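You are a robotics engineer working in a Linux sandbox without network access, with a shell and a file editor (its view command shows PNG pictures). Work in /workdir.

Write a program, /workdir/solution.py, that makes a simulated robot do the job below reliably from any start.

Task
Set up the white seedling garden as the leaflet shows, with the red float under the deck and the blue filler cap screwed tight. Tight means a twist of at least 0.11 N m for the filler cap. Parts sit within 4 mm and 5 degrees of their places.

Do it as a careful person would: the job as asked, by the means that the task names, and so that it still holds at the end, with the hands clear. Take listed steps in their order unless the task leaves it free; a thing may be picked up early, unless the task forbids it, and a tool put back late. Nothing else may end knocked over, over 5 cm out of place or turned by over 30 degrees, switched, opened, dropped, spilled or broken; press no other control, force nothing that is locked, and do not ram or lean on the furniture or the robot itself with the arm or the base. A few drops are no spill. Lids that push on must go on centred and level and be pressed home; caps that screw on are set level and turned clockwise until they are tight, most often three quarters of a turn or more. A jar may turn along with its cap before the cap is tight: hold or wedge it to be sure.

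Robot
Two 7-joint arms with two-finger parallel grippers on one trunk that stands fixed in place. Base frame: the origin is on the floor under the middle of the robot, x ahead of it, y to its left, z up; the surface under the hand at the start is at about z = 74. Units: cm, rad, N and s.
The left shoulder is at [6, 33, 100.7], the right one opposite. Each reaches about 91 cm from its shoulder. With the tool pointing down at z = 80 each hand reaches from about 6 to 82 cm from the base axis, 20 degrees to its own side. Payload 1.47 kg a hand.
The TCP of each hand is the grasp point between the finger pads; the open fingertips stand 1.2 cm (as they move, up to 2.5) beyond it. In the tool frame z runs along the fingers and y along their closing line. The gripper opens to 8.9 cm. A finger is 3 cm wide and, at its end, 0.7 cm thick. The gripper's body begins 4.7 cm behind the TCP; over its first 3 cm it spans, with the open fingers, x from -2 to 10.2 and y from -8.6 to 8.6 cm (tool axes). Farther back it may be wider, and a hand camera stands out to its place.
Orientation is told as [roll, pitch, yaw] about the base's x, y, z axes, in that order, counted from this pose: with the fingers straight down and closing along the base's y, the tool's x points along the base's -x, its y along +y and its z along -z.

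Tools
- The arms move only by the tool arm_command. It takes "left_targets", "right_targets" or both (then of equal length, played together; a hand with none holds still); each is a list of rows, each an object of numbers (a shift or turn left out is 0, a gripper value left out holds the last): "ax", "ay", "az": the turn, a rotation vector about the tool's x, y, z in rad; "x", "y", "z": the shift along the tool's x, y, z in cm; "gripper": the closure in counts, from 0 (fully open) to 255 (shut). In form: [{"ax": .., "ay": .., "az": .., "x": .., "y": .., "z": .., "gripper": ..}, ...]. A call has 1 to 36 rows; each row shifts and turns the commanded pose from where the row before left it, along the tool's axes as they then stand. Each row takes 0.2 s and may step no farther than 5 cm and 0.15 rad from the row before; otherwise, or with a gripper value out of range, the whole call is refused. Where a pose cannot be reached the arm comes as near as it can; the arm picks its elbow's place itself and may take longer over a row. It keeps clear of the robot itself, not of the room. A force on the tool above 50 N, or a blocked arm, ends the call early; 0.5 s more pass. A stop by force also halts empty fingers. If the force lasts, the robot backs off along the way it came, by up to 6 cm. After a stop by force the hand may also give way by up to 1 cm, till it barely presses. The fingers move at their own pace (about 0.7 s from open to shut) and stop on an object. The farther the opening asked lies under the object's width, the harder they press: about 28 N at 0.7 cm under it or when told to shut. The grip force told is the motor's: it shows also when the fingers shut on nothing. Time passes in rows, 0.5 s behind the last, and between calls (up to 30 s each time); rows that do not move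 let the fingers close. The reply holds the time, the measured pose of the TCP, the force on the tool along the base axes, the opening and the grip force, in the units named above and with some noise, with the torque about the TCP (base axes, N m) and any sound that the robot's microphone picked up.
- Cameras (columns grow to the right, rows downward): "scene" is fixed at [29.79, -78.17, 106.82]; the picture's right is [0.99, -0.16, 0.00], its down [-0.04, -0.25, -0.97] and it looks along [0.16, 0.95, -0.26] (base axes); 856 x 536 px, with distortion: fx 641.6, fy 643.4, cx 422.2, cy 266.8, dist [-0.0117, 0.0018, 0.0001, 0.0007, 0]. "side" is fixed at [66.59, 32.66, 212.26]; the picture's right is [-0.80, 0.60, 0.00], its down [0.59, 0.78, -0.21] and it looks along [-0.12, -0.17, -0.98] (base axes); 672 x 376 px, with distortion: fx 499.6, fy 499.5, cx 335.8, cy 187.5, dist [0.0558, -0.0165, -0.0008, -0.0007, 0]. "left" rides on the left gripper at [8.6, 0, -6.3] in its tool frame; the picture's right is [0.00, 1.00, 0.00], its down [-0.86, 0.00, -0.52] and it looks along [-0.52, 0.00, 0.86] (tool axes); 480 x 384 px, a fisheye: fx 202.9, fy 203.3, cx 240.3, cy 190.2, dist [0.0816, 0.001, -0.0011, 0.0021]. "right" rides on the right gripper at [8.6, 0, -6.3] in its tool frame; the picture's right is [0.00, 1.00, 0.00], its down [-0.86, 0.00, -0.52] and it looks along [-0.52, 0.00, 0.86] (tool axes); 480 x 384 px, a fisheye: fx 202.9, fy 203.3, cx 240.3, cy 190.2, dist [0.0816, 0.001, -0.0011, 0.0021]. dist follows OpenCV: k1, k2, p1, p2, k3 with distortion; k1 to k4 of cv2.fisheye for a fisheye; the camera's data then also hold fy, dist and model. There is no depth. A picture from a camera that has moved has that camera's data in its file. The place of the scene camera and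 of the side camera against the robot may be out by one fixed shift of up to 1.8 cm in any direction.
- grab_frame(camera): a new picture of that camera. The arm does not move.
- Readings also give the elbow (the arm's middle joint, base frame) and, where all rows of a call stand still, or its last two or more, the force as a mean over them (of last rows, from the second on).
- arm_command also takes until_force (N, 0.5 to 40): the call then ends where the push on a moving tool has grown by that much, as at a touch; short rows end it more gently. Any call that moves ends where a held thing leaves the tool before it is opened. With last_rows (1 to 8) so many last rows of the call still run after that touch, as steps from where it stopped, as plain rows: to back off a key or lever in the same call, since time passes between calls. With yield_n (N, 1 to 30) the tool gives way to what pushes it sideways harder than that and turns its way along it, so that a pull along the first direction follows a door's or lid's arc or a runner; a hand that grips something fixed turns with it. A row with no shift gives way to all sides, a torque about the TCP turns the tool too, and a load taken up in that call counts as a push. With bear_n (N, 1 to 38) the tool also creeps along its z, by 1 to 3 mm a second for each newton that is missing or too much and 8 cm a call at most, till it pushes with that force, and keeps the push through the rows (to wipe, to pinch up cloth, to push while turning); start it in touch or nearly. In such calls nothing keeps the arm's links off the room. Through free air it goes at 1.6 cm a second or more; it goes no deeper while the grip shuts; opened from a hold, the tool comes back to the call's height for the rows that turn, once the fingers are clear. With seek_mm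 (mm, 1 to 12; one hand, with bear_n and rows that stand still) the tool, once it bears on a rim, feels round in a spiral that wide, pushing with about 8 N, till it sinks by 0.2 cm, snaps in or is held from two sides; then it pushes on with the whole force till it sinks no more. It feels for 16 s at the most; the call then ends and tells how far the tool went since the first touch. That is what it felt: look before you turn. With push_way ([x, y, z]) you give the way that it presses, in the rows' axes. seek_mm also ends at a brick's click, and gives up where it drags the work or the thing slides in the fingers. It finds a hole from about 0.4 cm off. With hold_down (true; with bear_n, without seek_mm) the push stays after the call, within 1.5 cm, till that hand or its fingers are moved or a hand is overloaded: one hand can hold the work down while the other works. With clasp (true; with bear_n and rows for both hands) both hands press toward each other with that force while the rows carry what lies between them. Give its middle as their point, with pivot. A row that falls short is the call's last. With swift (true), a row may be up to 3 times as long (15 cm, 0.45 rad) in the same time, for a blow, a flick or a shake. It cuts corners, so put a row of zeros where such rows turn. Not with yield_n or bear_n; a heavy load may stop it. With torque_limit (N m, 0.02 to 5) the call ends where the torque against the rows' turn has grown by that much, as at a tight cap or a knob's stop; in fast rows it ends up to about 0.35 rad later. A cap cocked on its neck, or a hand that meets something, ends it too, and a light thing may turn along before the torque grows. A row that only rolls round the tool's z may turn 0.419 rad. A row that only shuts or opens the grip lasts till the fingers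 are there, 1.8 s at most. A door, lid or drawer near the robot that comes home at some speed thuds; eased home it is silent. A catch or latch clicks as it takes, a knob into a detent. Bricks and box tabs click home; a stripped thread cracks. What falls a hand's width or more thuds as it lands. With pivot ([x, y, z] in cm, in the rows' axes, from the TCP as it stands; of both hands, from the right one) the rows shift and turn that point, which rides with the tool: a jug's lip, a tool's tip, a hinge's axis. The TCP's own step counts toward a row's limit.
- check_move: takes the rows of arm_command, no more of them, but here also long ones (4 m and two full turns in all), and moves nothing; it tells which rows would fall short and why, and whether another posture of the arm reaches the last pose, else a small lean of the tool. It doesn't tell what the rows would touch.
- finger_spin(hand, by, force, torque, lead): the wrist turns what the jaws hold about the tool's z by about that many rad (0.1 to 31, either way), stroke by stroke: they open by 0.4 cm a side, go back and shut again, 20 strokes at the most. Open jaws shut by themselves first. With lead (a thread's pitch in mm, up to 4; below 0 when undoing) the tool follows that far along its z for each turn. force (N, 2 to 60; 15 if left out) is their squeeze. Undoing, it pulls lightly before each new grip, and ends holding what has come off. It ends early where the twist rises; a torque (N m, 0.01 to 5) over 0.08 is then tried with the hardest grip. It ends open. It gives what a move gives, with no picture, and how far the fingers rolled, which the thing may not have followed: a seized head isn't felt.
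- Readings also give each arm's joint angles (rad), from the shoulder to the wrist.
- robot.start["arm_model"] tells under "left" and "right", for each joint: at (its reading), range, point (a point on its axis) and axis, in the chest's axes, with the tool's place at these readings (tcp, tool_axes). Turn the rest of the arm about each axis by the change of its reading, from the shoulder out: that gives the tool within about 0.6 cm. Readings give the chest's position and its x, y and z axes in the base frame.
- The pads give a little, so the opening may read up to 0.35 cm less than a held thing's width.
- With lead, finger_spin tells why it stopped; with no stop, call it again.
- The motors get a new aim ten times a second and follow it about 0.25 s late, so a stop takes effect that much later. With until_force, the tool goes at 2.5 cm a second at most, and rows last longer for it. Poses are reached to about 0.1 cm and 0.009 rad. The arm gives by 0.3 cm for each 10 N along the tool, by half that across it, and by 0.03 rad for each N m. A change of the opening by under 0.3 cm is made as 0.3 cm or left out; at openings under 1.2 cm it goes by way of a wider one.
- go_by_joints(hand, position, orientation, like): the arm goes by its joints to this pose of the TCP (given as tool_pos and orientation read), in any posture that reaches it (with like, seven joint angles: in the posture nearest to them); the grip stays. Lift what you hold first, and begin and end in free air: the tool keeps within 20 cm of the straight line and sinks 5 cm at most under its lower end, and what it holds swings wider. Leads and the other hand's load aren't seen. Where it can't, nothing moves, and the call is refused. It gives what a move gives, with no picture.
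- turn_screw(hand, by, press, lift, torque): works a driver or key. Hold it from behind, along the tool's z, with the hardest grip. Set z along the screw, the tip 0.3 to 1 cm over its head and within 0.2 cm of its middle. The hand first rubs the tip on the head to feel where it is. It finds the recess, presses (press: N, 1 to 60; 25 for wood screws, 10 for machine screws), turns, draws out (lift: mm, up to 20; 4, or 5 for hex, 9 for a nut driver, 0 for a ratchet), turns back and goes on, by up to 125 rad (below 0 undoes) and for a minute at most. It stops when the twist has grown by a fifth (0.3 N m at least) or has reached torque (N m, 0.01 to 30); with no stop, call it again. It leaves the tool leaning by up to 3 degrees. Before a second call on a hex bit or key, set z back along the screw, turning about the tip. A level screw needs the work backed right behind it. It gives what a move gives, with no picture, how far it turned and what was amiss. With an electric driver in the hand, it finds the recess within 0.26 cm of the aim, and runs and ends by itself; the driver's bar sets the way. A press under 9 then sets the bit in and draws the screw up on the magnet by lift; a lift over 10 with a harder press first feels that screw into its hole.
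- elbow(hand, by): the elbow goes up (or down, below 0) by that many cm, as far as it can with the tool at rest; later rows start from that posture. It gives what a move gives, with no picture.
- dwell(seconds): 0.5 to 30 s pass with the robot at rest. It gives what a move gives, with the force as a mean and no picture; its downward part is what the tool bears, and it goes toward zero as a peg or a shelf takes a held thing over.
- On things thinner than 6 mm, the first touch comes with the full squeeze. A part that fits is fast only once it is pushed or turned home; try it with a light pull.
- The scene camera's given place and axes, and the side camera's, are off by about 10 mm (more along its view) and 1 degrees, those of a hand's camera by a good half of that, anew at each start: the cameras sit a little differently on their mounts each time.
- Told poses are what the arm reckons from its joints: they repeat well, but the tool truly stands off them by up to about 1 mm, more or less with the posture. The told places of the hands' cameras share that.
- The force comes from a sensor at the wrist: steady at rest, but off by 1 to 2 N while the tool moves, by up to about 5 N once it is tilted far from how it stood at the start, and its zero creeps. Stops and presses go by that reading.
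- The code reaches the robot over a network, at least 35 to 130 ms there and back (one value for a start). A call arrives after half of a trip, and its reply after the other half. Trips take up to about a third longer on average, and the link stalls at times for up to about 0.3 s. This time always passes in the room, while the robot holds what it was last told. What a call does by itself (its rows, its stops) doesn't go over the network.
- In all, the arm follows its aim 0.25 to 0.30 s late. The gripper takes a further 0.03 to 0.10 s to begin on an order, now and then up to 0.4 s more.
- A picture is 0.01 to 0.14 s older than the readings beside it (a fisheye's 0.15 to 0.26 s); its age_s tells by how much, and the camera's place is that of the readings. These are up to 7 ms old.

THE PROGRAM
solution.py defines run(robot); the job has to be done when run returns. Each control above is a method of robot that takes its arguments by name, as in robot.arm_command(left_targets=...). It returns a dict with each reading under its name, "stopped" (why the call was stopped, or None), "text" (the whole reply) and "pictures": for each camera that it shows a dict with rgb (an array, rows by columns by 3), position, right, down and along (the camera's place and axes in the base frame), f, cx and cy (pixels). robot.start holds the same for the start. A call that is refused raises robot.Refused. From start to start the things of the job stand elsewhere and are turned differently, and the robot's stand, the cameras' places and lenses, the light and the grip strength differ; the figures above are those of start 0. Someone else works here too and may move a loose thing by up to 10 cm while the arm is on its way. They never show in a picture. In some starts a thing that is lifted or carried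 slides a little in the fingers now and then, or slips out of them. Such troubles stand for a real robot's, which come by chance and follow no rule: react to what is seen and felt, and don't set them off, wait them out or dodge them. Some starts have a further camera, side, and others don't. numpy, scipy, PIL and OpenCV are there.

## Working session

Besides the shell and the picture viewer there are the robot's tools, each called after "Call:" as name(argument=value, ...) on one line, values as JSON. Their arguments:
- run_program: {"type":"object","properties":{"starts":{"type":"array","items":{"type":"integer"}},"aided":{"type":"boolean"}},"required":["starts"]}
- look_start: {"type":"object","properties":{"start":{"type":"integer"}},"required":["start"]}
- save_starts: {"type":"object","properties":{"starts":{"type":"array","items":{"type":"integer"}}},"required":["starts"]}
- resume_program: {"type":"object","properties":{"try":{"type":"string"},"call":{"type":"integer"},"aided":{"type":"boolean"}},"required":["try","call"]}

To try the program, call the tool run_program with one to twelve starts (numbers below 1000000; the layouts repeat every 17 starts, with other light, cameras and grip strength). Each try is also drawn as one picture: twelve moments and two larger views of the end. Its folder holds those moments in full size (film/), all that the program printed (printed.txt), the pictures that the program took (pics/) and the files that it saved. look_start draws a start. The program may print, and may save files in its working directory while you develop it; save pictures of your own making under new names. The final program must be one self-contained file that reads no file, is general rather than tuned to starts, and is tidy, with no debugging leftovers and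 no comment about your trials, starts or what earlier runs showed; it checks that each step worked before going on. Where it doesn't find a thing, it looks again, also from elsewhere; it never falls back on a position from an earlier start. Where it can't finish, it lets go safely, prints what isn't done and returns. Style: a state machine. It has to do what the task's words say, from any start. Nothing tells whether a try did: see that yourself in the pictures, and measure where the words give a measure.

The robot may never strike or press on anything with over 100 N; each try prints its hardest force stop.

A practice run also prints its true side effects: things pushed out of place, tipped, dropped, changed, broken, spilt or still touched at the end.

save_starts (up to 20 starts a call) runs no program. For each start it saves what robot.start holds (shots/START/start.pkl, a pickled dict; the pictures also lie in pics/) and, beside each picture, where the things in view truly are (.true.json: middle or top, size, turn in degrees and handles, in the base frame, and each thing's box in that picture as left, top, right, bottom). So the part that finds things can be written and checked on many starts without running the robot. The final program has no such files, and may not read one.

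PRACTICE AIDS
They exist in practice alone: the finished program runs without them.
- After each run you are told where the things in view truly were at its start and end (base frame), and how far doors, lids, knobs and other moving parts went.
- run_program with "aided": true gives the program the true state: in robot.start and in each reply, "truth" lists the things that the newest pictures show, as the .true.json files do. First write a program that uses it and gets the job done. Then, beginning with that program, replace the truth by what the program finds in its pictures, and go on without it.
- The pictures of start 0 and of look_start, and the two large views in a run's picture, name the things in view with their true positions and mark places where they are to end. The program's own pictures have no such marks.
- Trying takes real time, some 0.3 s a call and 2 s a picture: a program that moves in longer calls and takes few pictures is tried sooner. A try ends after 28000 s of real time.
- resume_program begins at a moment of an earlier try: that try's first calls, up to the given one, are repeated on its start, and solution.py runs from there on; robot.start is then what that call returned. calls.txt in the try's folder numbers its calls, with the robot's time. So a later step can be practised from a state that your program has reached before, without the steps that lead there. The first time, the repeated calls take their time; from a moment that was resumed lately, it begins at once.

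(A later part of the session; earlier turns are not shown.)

View /workdir/v/a.png

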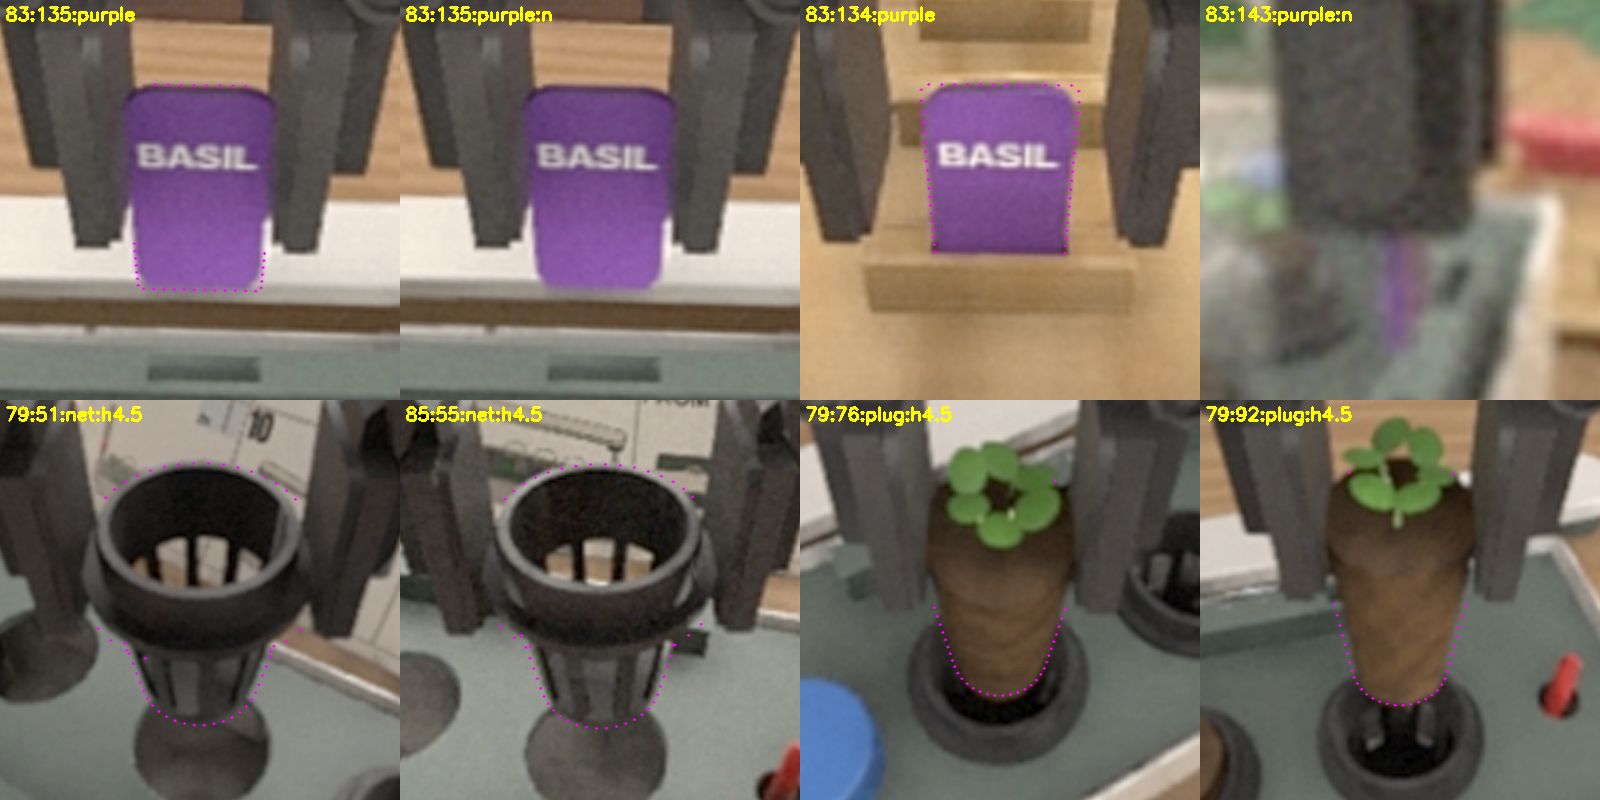

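```bash
cd /workdir && ls && wc -l src/*.py
```

```text
__pycache__
base0.py
build.sh
c1.py
dev
ed.py
fake.py
lay.py
lib.py
m1.py
m2.py
m3.py
mont.py
o1.txt
o2.txt
off.py
p004.pkl
pics
plans.py
resume.py
rooms.pkl
rooms.py
runs
shapefit.py
shots
show.py
solution.py
src
src_020
start0
sum.py
surv.py
t1.py
t2.py
t3.py
t4.py
t5.py
t6.py
t7.py
t8.py
t9.py
tr.sh
u1.py
u2.py
u3.py
u4.py
v
vis0.py
w1.py
w2.py
w3.py
w4.py
w5.py
w6.py
w7.py
w8.py
x1.py
x2.py
x3.py
x4.py
x5.py
   92 src/a_head.py
   73 src/b_shape.py
   67 src/c_solid.py
  196 src/d_parts.py
  124 src/e_arm.py
  253 src/f_sight.py
  290 src/g_hand.py
  248 src/h_room.py
  153 src/i_plan.py
  416 src/j_job.py
 1912 total
```

```bash
cd /workdir && cat src/a_*.py src/b_*.py src/c_*.py src/d_*.py
```

```text
"""Assemble the seedling garden as its leaflet shows.

A state machine takes the leaflet's steps in order: float, deck, filler cap, net cups, plugs,
domes, markers, posts, lamp bar. Parts are found and measured by fitting their shapes to the
hand cameras' pictures, and each step is checked before the next begins. Units: cm, rad, N.
"""
from collections import namedtuple
from contextlib import suppress
from copy import copy
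from itertools import islice, product

import cv2
import numpy as np
from scipy import ndimage
from scipy.sparse.csgraph import dijkstra
from scipy.spatial.transform import Rotation

TABLE = 74.0
UP = np.array([0.0, 0.0, 1.0])
TOOL_DOWN = np.diag([-1.0, 1.0, -1.0])
HANDS = ("left", "right")


class Setback(Exception):
    """A step went wrong in a way that another attempt may mend."""


class Unreachable(Setback):
    """An arm has no clear posture or way for a move; it hasn't moved."""


# ---------------------------------------------------------------- poses (4 x 4 matrices)

def turn(vector):
    """The rotation matrix of a rotation vector."""
    return cv2.Rodrigues(np.asarray(vector, float))[0]


def turn_of(matrix):
    """The rotation vector of a rotation matrix or pose."""
    return Rotation.from_matrix(matrix[:3, :3]).as_rotvec()


def pose(position=(0, 0, 0), rotation=None):
    out = np.eye(4)
    out[:3, 3] = position
    if rotation is not None:
        out[:3, :3] = rotation
    return out


def upright(x, y, z, yaw=0.0):
    return pose((x, y, z), turn((0, 0, yaw)))


def nudge(six):
    """The pose of three shifts and a rotation vector."""
    return pose(six[:3], turn(six[3:]))


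def inverse(frame):
    return pose(-frame[:3, :3].T @ frame[:3, 3], frame[:3, :3].T)


def carry(frame, points):
    return np.asarray(points, float) @ frame[:3, :3].T + frame[:3, 3]


def raised(frame, height):
    return pose((0, 0, height)) @ frame


def yaw_of(frame):
    return float(np.arctan2(-frame[0, 1], frame[1, 1]))


def lean_of(frame):
    return float(np.arccos(np.clip(frame[2, 2], -1, 1)))


def wrap(angle, period=2 * np.pi):
    return (angle + period / 2) % period - period / 2


def norm(vectors):
    return np.linalg.norm(vectors, axis=-1)


def unit(vectors):
    return vectors / (norm(vectors)[..., None] + 1e-12)


# ---------------------------------------------------------------- shapes as sampled edges

def circle(radius, x=0.0, y=0.0, count=40):
    angle = np.arange(count) * 2 * np.pi / count
    return np.c_[x + radius * np.cos(angle), y + radius * np.sin(angle)]


def oblong(length, width, x=0.0, y=0.0, corner=0.0):
    """A rectangle's outline, anticlockwise, with rounded corners."""
    points = []
    for k, (sx, sy) in enumerate(((1, 1), (-1, 1), (-1, -1), (1, -1))):
        steps = np.linspace(0.02, 0.98, 3 + int(4 * corner)) if corner else np.array([0.5])
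        angle = (k + steps) * np.pi / 2
        points.append(np.c_[x + sx * (length / 2 - corner) + corner * np.cos(angle),
                            y + sy * (width / 2 - corner) + corner * np.sin(angle)])
    return np.vstack(points)


class Edges:
    """Points on a shape's edges, each with its tangent and the normals of its two faces.

    An edge counts where it is on the shape's outline; a painted one wherever its first face
    shows. colour names what is expected on the inner side of the edge; None allows anything.
    """

    def __init__(self, colour, starts, ends, first, second, painted=False, spacing=0.4):
        counts = np.maximum(1, np.round(norm(ends - starts) / spacing).astype(int))
        index = np.repeat(np.arange(len(starts)), counts)
        share = np.concatenate([(np.arange(n) + 0.5) / n for n in counts])[:, None]
        self.colour, self.painted = colour, painted
        self.points = starts[index] + share * (ends - starts)[index]
        self.tangents = unit(ends - starts)[index]
        self.first, self.second = first[index], second[index]

    def seen_from(self, eye):
        """The visible points, their tangents and the ways that lead out of the colour."""
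        one = np.sum(self.first * (eye - self.points), axis=1) > 0
        two = np.sum(self.second * (eye - self.points), axis=1) > 0
        keep = one if self.painted else one != two
        outward = self.second if self.painted else self.first + self.second
        return self.points[keep], self.tangents[keep], outward[keep]


def loft(colour, rings, hole=False, spacing=0.4):
    """The edges of a solid, or of a hole, through outlines at rising heights."""
    grid = np.array([np.c_[outline, np.full(len(outline), z)] for outline, z in rings])
    ahead = np.roll(grid, -1, axis=1)
    sides = unit(np.cross(ahead[:-1] - grid[:-1], grid[1:] - grid[:-1])) * (-1 if hole else 1)
    lid = np.broadcast_to(UP, grid[:1].shape)
    faces = np.concatenate([-lid, sides, lid])
    groups = [(grid, ahead, faces[:-1], faces[1:])]
    if not hole:
        groups.append((grid[:-1], grid[1:], np.roll(sides, 1, axis=1), sides))
    columns = [np.vstack([group[k].reshape(-1, 3) for group in groups]) for k in range(4)]
    return Edges(colour, *columns, spacing=spacing)


def prism(colour, outline, low, high, **options):
    return loft(colour, [(outline, low), (outline, high)], **options)


def lathe(colour, profile, x=0.0, y=0.0, **options):
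    return loft(colour, [(circle(radius, x, y), z) for radius, z in profile], **options)


def painted(colour, outline, z, spacing=0.25):
    """A level outline, seen from above, that has the colour inside."""
    starts = np.c_[outline, np.full(len(outline), z)]
    ends = np.roll(starts, -1, axis=0)
    return Edges(colour, starts, ends, np.broadcast_to(UP, starts.shape),
                 unit(np.cross(ends - starts, UP)), painted=True, spacing=spacing)



# ---------------------------------------------------------------- shapes as solids

Solid = namedtuple("Solid", "frame half radius colour")


def block(length, width, low, high, x=0.0, y=0.0, colour=None):
    """A box. One with a colour serves to spot its thing; if it has no height, for that alone."""
    half = np.array([length, width, high - low]) / 2
    return Solid(pose((x, y, (low + high) / 2)), half, norm(half), colour)


def peg(radius, low, high, x=0.0, y=0.0, colour=None):
    return block(2 * radius, 2 * radius, low, high, x, y, colour)._replace(radius=radius)


def placed(frame, solids):
    return [solid._replace(frame=frame @ solid.frame) for solid in solids]


def beads(solids):
    """Spheres (x, y, z, radius) that roughly fill the solids."""
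    rows = []
    for frame, half, _, _ in (solid for solid in solids if solid.half[2]):
        size = np.clip(half.min(), 0.8, 2.6)
        axes = [np.linspace(-1, 1, int(np.ceil(h / size / 1.3))) * max(h - size, 0) for h in half]
        centres = np.stack(np.meshgrid(*axes), axis=-1).reshape(-1, 3)
        rows.append(np.c_[carry(frame, centres), np.full(len(centres), size)])
    return np.vstack(rows)


class Bodies:
    """Solids, each a box cut to a cylinder about its own z, stacked for many queries at once."""

    def __init__(self, solids):
        solids = [solid for solid in solids if solid.half[2]] or solids
        self.inward = np.array([inverse(solid.frame)[:3] for solid in solids], np.float32)
        self.halves = np.array([solid.half for solid in solids], np.float32).T[..., None]
        self.radii = np.array([solid.radius for solid in solids], np.float32)[:, None]

    def local(self, points):
        """The points' x, y and z in every solid's own frame."""
        flat = np.reshape(points, (-1, 3)).astype(np.float32)
        return (self.inward[..., :3] @ flat.T + self.inward[..., 3:]).swapaxes(0, 1)

    def distance(self, points):
        """How far each point lies outside the nearest solid; below zero inside one."""
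        local = self.local(points)
        x, y, z = np.abs(local) - self.halves
        side = np.hypot(np.maximum(x, 0), np.maximum(y, 0)) + np.minimum(np.maximum(x, y), 0)
        side = np.maximum(side, np.hypot(local[0], local[1]) - self.radii)
        gap = np.hypot(np.maximum(side, 0), np.maximum(z, 0)) + np.minimum(np.maximum(side, z), 0)
        return gap.min(axis=0).reshape(np.shape(points)[:-1])

    def hide(self, eye, points, slack=0.1):
        """Which points lie inside a solid, or behind one as the eye sees it."""
        start = self.local(eye)
        ray = self.local(points) - start + 1e-6
        one, two = (slack - self.halves - start) / ray, (self.halves - slack - start) / ray
        a = ray[0] ** 2 + ray[1] ** 2
        b = start[0] * ray[0] + start[1] * ray[1]
        c = start[0] ** 2 + start[1] ** 2 - (self.radii - slack) ** 2
        root = np.sqrt(np.maximum(b * b - a * c, 0))
        enter = np.maximum(np.minimum(one, two).max(axis=0), (-b - root) / a)
        leave = np.minimum(np.maximum(one, two).min(axis=0), (-b + root) / a)
        return ((enter < leave) & (enter > 0) & (enter < 1)).any(axis=0)


# ---------------------------------------------------------------- the parts

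# Colours as log(red / green), log(green / blue) and 0.3 log(brightness), less the table's.
COLOURS = {
    "white": (-0.23, -0.28, 0.1), "slate": (-0.37, -0.25, -0.14), "black": (-0.17, -0.24, -0.45),
    "brown": (0.13, 0.15, -0.42), "clear": (-0.17, -0.2, 0.07), "red": (1.0, -0.12, -0.17),
    "blue": (-0.7, -0.84, -0.05), "green": (-0.57, 0.38, -0.12), "purple": (0.1, -0.75, -0.15),
    "yellow": (0.0, 1.15, -0.08), "steel": (-0.2, -0.22, 0.0)}

# The fingertips reach down to point and close over width, starting from opening. At yaw 0
# they close along the part's y. A grip with a cost is a second choice.
Grip = namedtuple("Grip", "point yaw width opening cost", defaults=(0,))
# A kind looks the same in so many places in one turn about its z; ROUND stands for any turn.
# It can rest on a floor when turned about its y by any of its leans. It counts as seen where
# the least share of its edges is found.
Kind = namedtuple("Kind", "name solids edges places grips leans least tell",
                  defaults=(1, (), (0,), 0.4, None))
# A tell bears out a part whose edges could be mistaken. Of its points that face a camera, a
# share above low must have tints that pass the test, and a share above high leaves no doubt.
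Tell = namedtuple("Tell", "points normals test low high")
ROUND, LYING, INVERTED = 24, np.pi / 2, np.pi

HOLE_XS, HOLE_Y, RAIL_Y = (-6.8, 0.0, 6.8), 1.2, -3.8
STEM_X, NECK_X, SOCKET_X = -12.2, 12.2, 16.3
PLATE, RAIL_TOP, NECK_TOP = 0.4, 1.9, 2.2
FOOT, FLOOR, LEDGE, RIM, SOCKET_TOP = 0.2, 0.55, 6.0, 7.07, 6.57

TANK = Kind(
    "tank",
    [block(30, 11, RIM, RIM, colour="white"), block(30, 11, 0, FLOOR),
     peg(1.6, FLOOR, 2.0, STEM_X, HOLE_Y)]
    + [block(29.6, 0.7, 0, RIM, y=y) for y in (-5.15, 5.15)]
    + [block(0.7, 10.6, 0, RIM, x) for x in (-14.65, 14.65)]
    + [peg(1.37, 0, SOCKET_TOP, x) for x in (-SOCKET_X, SOCKET_X)]
    + [peg(1.37, SOCKET_TOP, SOCKET_TOP, x, colour="white") for x in (-SOCKET_X, SOCKET_X)]
    + [block(30, 0.5, RIM, RIM, y=y, colour="white") for y in (-5.3, 5.3)],
    [prism("white", oblong(30, 11, corner=0.4), FOOT, RIM),
     prism("slate", circle(1.6, STEM_X, HOLE_Y, 24), 0.5, 2.0, spacing=0.2)]
    + [prism("white", circle(1.37, x, 0, 24), FOOT, SOCKET_TOP) for x in (-SOCKET_X, SOCKET_X)])

DECK = Kind(
    "deck",
    [block(29.3, 10.3, 0, PLATE, colour="slate"), block(18.6, 1.25, PLATE, RAIL_TOP, y=RAIL_Y),
     peg(1.45, PLATE, NECK_TOP, NECK_X, HOLE_Y)],
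    [prism("slate", oblong(29.3, 10.3), 0, PLATE),
     prism("slate", circle(0.7, STEM_X, HOLE_Y, 16), 0, PLATE, hole=True),
     painted("black", circle(1.05, NECK_X, HOLE_Y, 24), NECK_TOP)]
    + [prism("slate", circle(2.15, x, HOLE_Y), 0, PLATE, hole=True) for x in HOLE_XS]
    + [painted("black", oblong(2.55, 0.6, x, RAIL_Y), RAIL_TOP) for x in HOLE_XS],
    grips=[Grip((x, RAIL_Y, 1.2), yaw, 1.25, 3.0, 0.1 * abs(x)) for x in (0, -3.4, 3.4)
           for yaw in (0, np.pi)])

FLOAT = Kind(
    "float", [peg(1.2, 0, 1.75, colour="red"), peg(0.3, 1.75, 8.1, colour="red")],
    [lathe("red", [(1.2, 0), (1.2, 1.75)]), lathe("red", [(0.3, 1.75), (0.3, 8.1)], spacing=0.25)],
    ROUND, [Grip((0, 0, 5.9), 0, 0.6, 2.6)], (0, LYING, 1.71))

CAP = Kind(
    "cap", [peg(1.76, 0, 1.77, colour="blue")], [lathe("blue", [(1.76, 0), (1.76, 1.77)])],
    ROUND, [Grip((0, 0, 0.7), 0, 3.5, 5.2)], (0, LYING, INVERTED))

CUP = Kind(
    "net cup",
    [peg(1.6, 0, 3.75, colour="black"), peg(1.9, 2.4, 3.75), peg(2.55, 3.75, 4.1, colour="black"),
     peg(2.15, 4.1, 5.0)],
    [lathe("black", [(1.55, 0), (2.05, 3.75)]), lathe("black", [(2.55, 3.75), (2.55, 4.1)]),
     lathe("black", [(2.22, 4.1), (2.12, 5.0)])],
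    ROUND, [Grip((0, 0, 3.1), 0, 5.0, 6.6), Grip((0, 0, 4.3), 0, 4.35, 5.9, 8)],
    (0, 1.31, INVERTED))

PLUG = Kind(
    "plug", [peg(1.33, 0, 3.5, colour="brown"), peg(1.58, 3.5, 5.2, colour="brown"),
             peg(1.0, 5.8, 6.6, colour="green")],
    [lathe("brown", [(1.25, 0), (1.65, 5.15)])],
    ROUND, [Grip((0, 0, 4.2), 0, 3.3, 4.9)], (0, 1.49, INVERTED),
    tell=Tell(np.c_[circle(0.6, count=12), np.full(12, 6.2)], 0.8 * UP,
              lambda tints: tints[:, 1] - tints[:, 0] > 0.25, 0.1, 0.35))

# All shows through a dome, but nothing looks dark.
SHELL = lathe("clear", [(2.53, 0), (2.5, 3.7), (2.25, 4.1), (1.7, 4.5), (0.8, 4.6)])
DOME = Kind(
    "dome", [peg(2.5, 0, 4.5, colour="clear")],
    [SHELL, prism("clear", circle(2.4), 0, 0.05, hole=True)],
    ROUND, [Grip((0, 0, 1.8), 0, 5.0, 6.6)], (0, LYING, INVERTED),
    tell=Tell(SHELL.points, unit(SHELL.first + SHELL.second) * (SHELL.points[:, 2:] > 0.3),
              lambda tints: tints[:, 2] > -0.33, 0.8, 0.97))

MARKERS = [Kind(
    colour + " marker", [block(0.3, 2.4, 0, 4.6, colour=colour)],
    [prism(colour, oblong(0.3, 2.4), 0, 4.6, spacing=0.2)],
    2, [Grip((0, 0, 2.6), 0, 2.4, 3.8)], (LYING,)) for colour in ("green", "purple", "yellow")]

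POST = Kind(
    "post", [peg(0.7, 0, 17, colour="steel")], [lathe(None, [(0.68, 0), (0.68, 17)])],
    ROUND, [Grip((0, 0, 13.5), 0, 1.4, 3.2)], (LYING,), 0.5)

BAR = Kind(
    "lamp bar",
    [block(36.4, 4.2, 2.2, 2.2, colour="white"), block(33, 4.2, 1.7, 2.75)]
    + [peg(1.85, 0, 2.75, x) for x in (-SOCKET_X, SOCKET_X)],
    [prism("white", oblong(36.4, 4.2, corner=1.9), 1.7, 2.75)]
    + [prism("slate", circle(1.8, x, 0, 24), 0, 1.7) for x in (-SOCKET_X, SOCKET_X)],
    2, [Grip((x, 0, 1.5), 0, 4.2, 5.2, 0.1 * abs(x)) for x in (0, -3.4, 3.4)], least=0.28)

# The rack's y runs from its markers to its posts.
RACK_MARKERS, RACK_POSTS = (0.0, 5.0, -5.0), ((-2.62, 11.7), (2.62, 11.7))
RACK = Kind(
    "rack",
    [block(9.9, 18, 0, 1.1, y=2.55), block(9.9, 3.9, 0, 3.8, y=11.7)]
    + [block(4.7, 1.25, 1.1, 2.4, y=y) for y in RACK_MARKERS],
    [painted(None, oblong(9.9, 18, y=2.55), 1.1), painted(None, oblong(9.9, 3.9, y=11.7), 3.8)]
    + [painted(None, oblong(4.7, 1.25, y=y), 2.4) for y in RACK_MARKERS]
    + [painted("brown", circle(0.72, x, y, 16), 3.8) for x, y in RACK_POSTS])

# A leaflet leans back, toward its stand's y.
STAND = Kind("leaflet", [block(40, 13, 0, 4, y=10)] + [
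    block(length, 6, 0, 0, length / 2 - 21.15, 3.2, "white") for length in (6, 30)], [])
SHEET = Kind("sheet", [block(42.3, 0.6, 0, 30.2, y=0.3)],
             [prism("white", oblong(42.3, 0.6, y=0.3), 0, 30.2, spacing=0.8)])
SHEET_ON_STAND = pose(rotation=turn((-0.49, 0, 0)))


def resting(kind, lean, floor):
    """The pose in which a thing of the kind lies on a floor at the given lean."""
    rotation = turn((0, lean, 0))
    heights = [edges.points @ rotation[2] for edges in kind.edges] if lean else [[0]]
    return pose((0, 0, floor - min(map(min, heights))), rotation)


class Thing:
    """Something in the room. It rides on its base, a thing or a hand, if it has one."""

    def __init__(self, kind, frame=np.eye(4), base=None):
        self.kind, self.name = kind, kind.name
        self.base, self.riders, self.local = None, [], frame
        self.mount(base, frame)

    @property
    def frame(self):
        return self.base.frame @ self.local if self.base else self.local

    @frame.setter
    def frame(self, frame):
        self.local = inverse(self.base.frame) @ frame if self.base else frame

    @property
    def middle(self):
        points = beads(self.kind.solids)[:, :3]
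        return carry(self.frame, (points.min(axis=0) + points.max(axis=0)) / 2)

    @property
    def outline(self):
        return carry(self.frame, np.vstack([edges.points for edges in self.kind.edges]))

    @property
    def floor(self):
        return self.outline[:, 2].min()

    def mount(self, base, local=None):
        """Let it ride on another base, or on none, where it is or at the given place on it."""
        frame = self.frame
        if self.base:
            self.base.riders.remove(self)
        if base:
            base.riders.append(self)
        self.base = base
        self.frame = frame
        if local is not None:
            self.local = local

    def root(self):
        return self.base.root() if isinstance(self.base, Thing) else self

    def group(self):
        """The thing and all that rides on it."""
        return [self] + [thing for rider in self.riders for thing in rider.group()]

    def solids(self, origin=np.eye(4)):
        """The solids of its group, as seen from the given frame."""
        return [solid for thing in self.group()
                for solid in placed(inverse(origin) @ thing.frame, thing.kind.solids)]


def loaded_rack():
    rack = Thing(RACK)
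    for kind, y in zip(MARKERS, RACK_MARKERS):
        Thing(kind, upright(0, y, 1.2, np.pi / 2), rack)
    for x, y in RACK_POSTS:
        Thing(POST, pose((x, y, 1.0)), rack)
    return rack


def leaflet():
    return Thing(SHEET, SHEET_ON_STAND, Thing(STAND)).base
```

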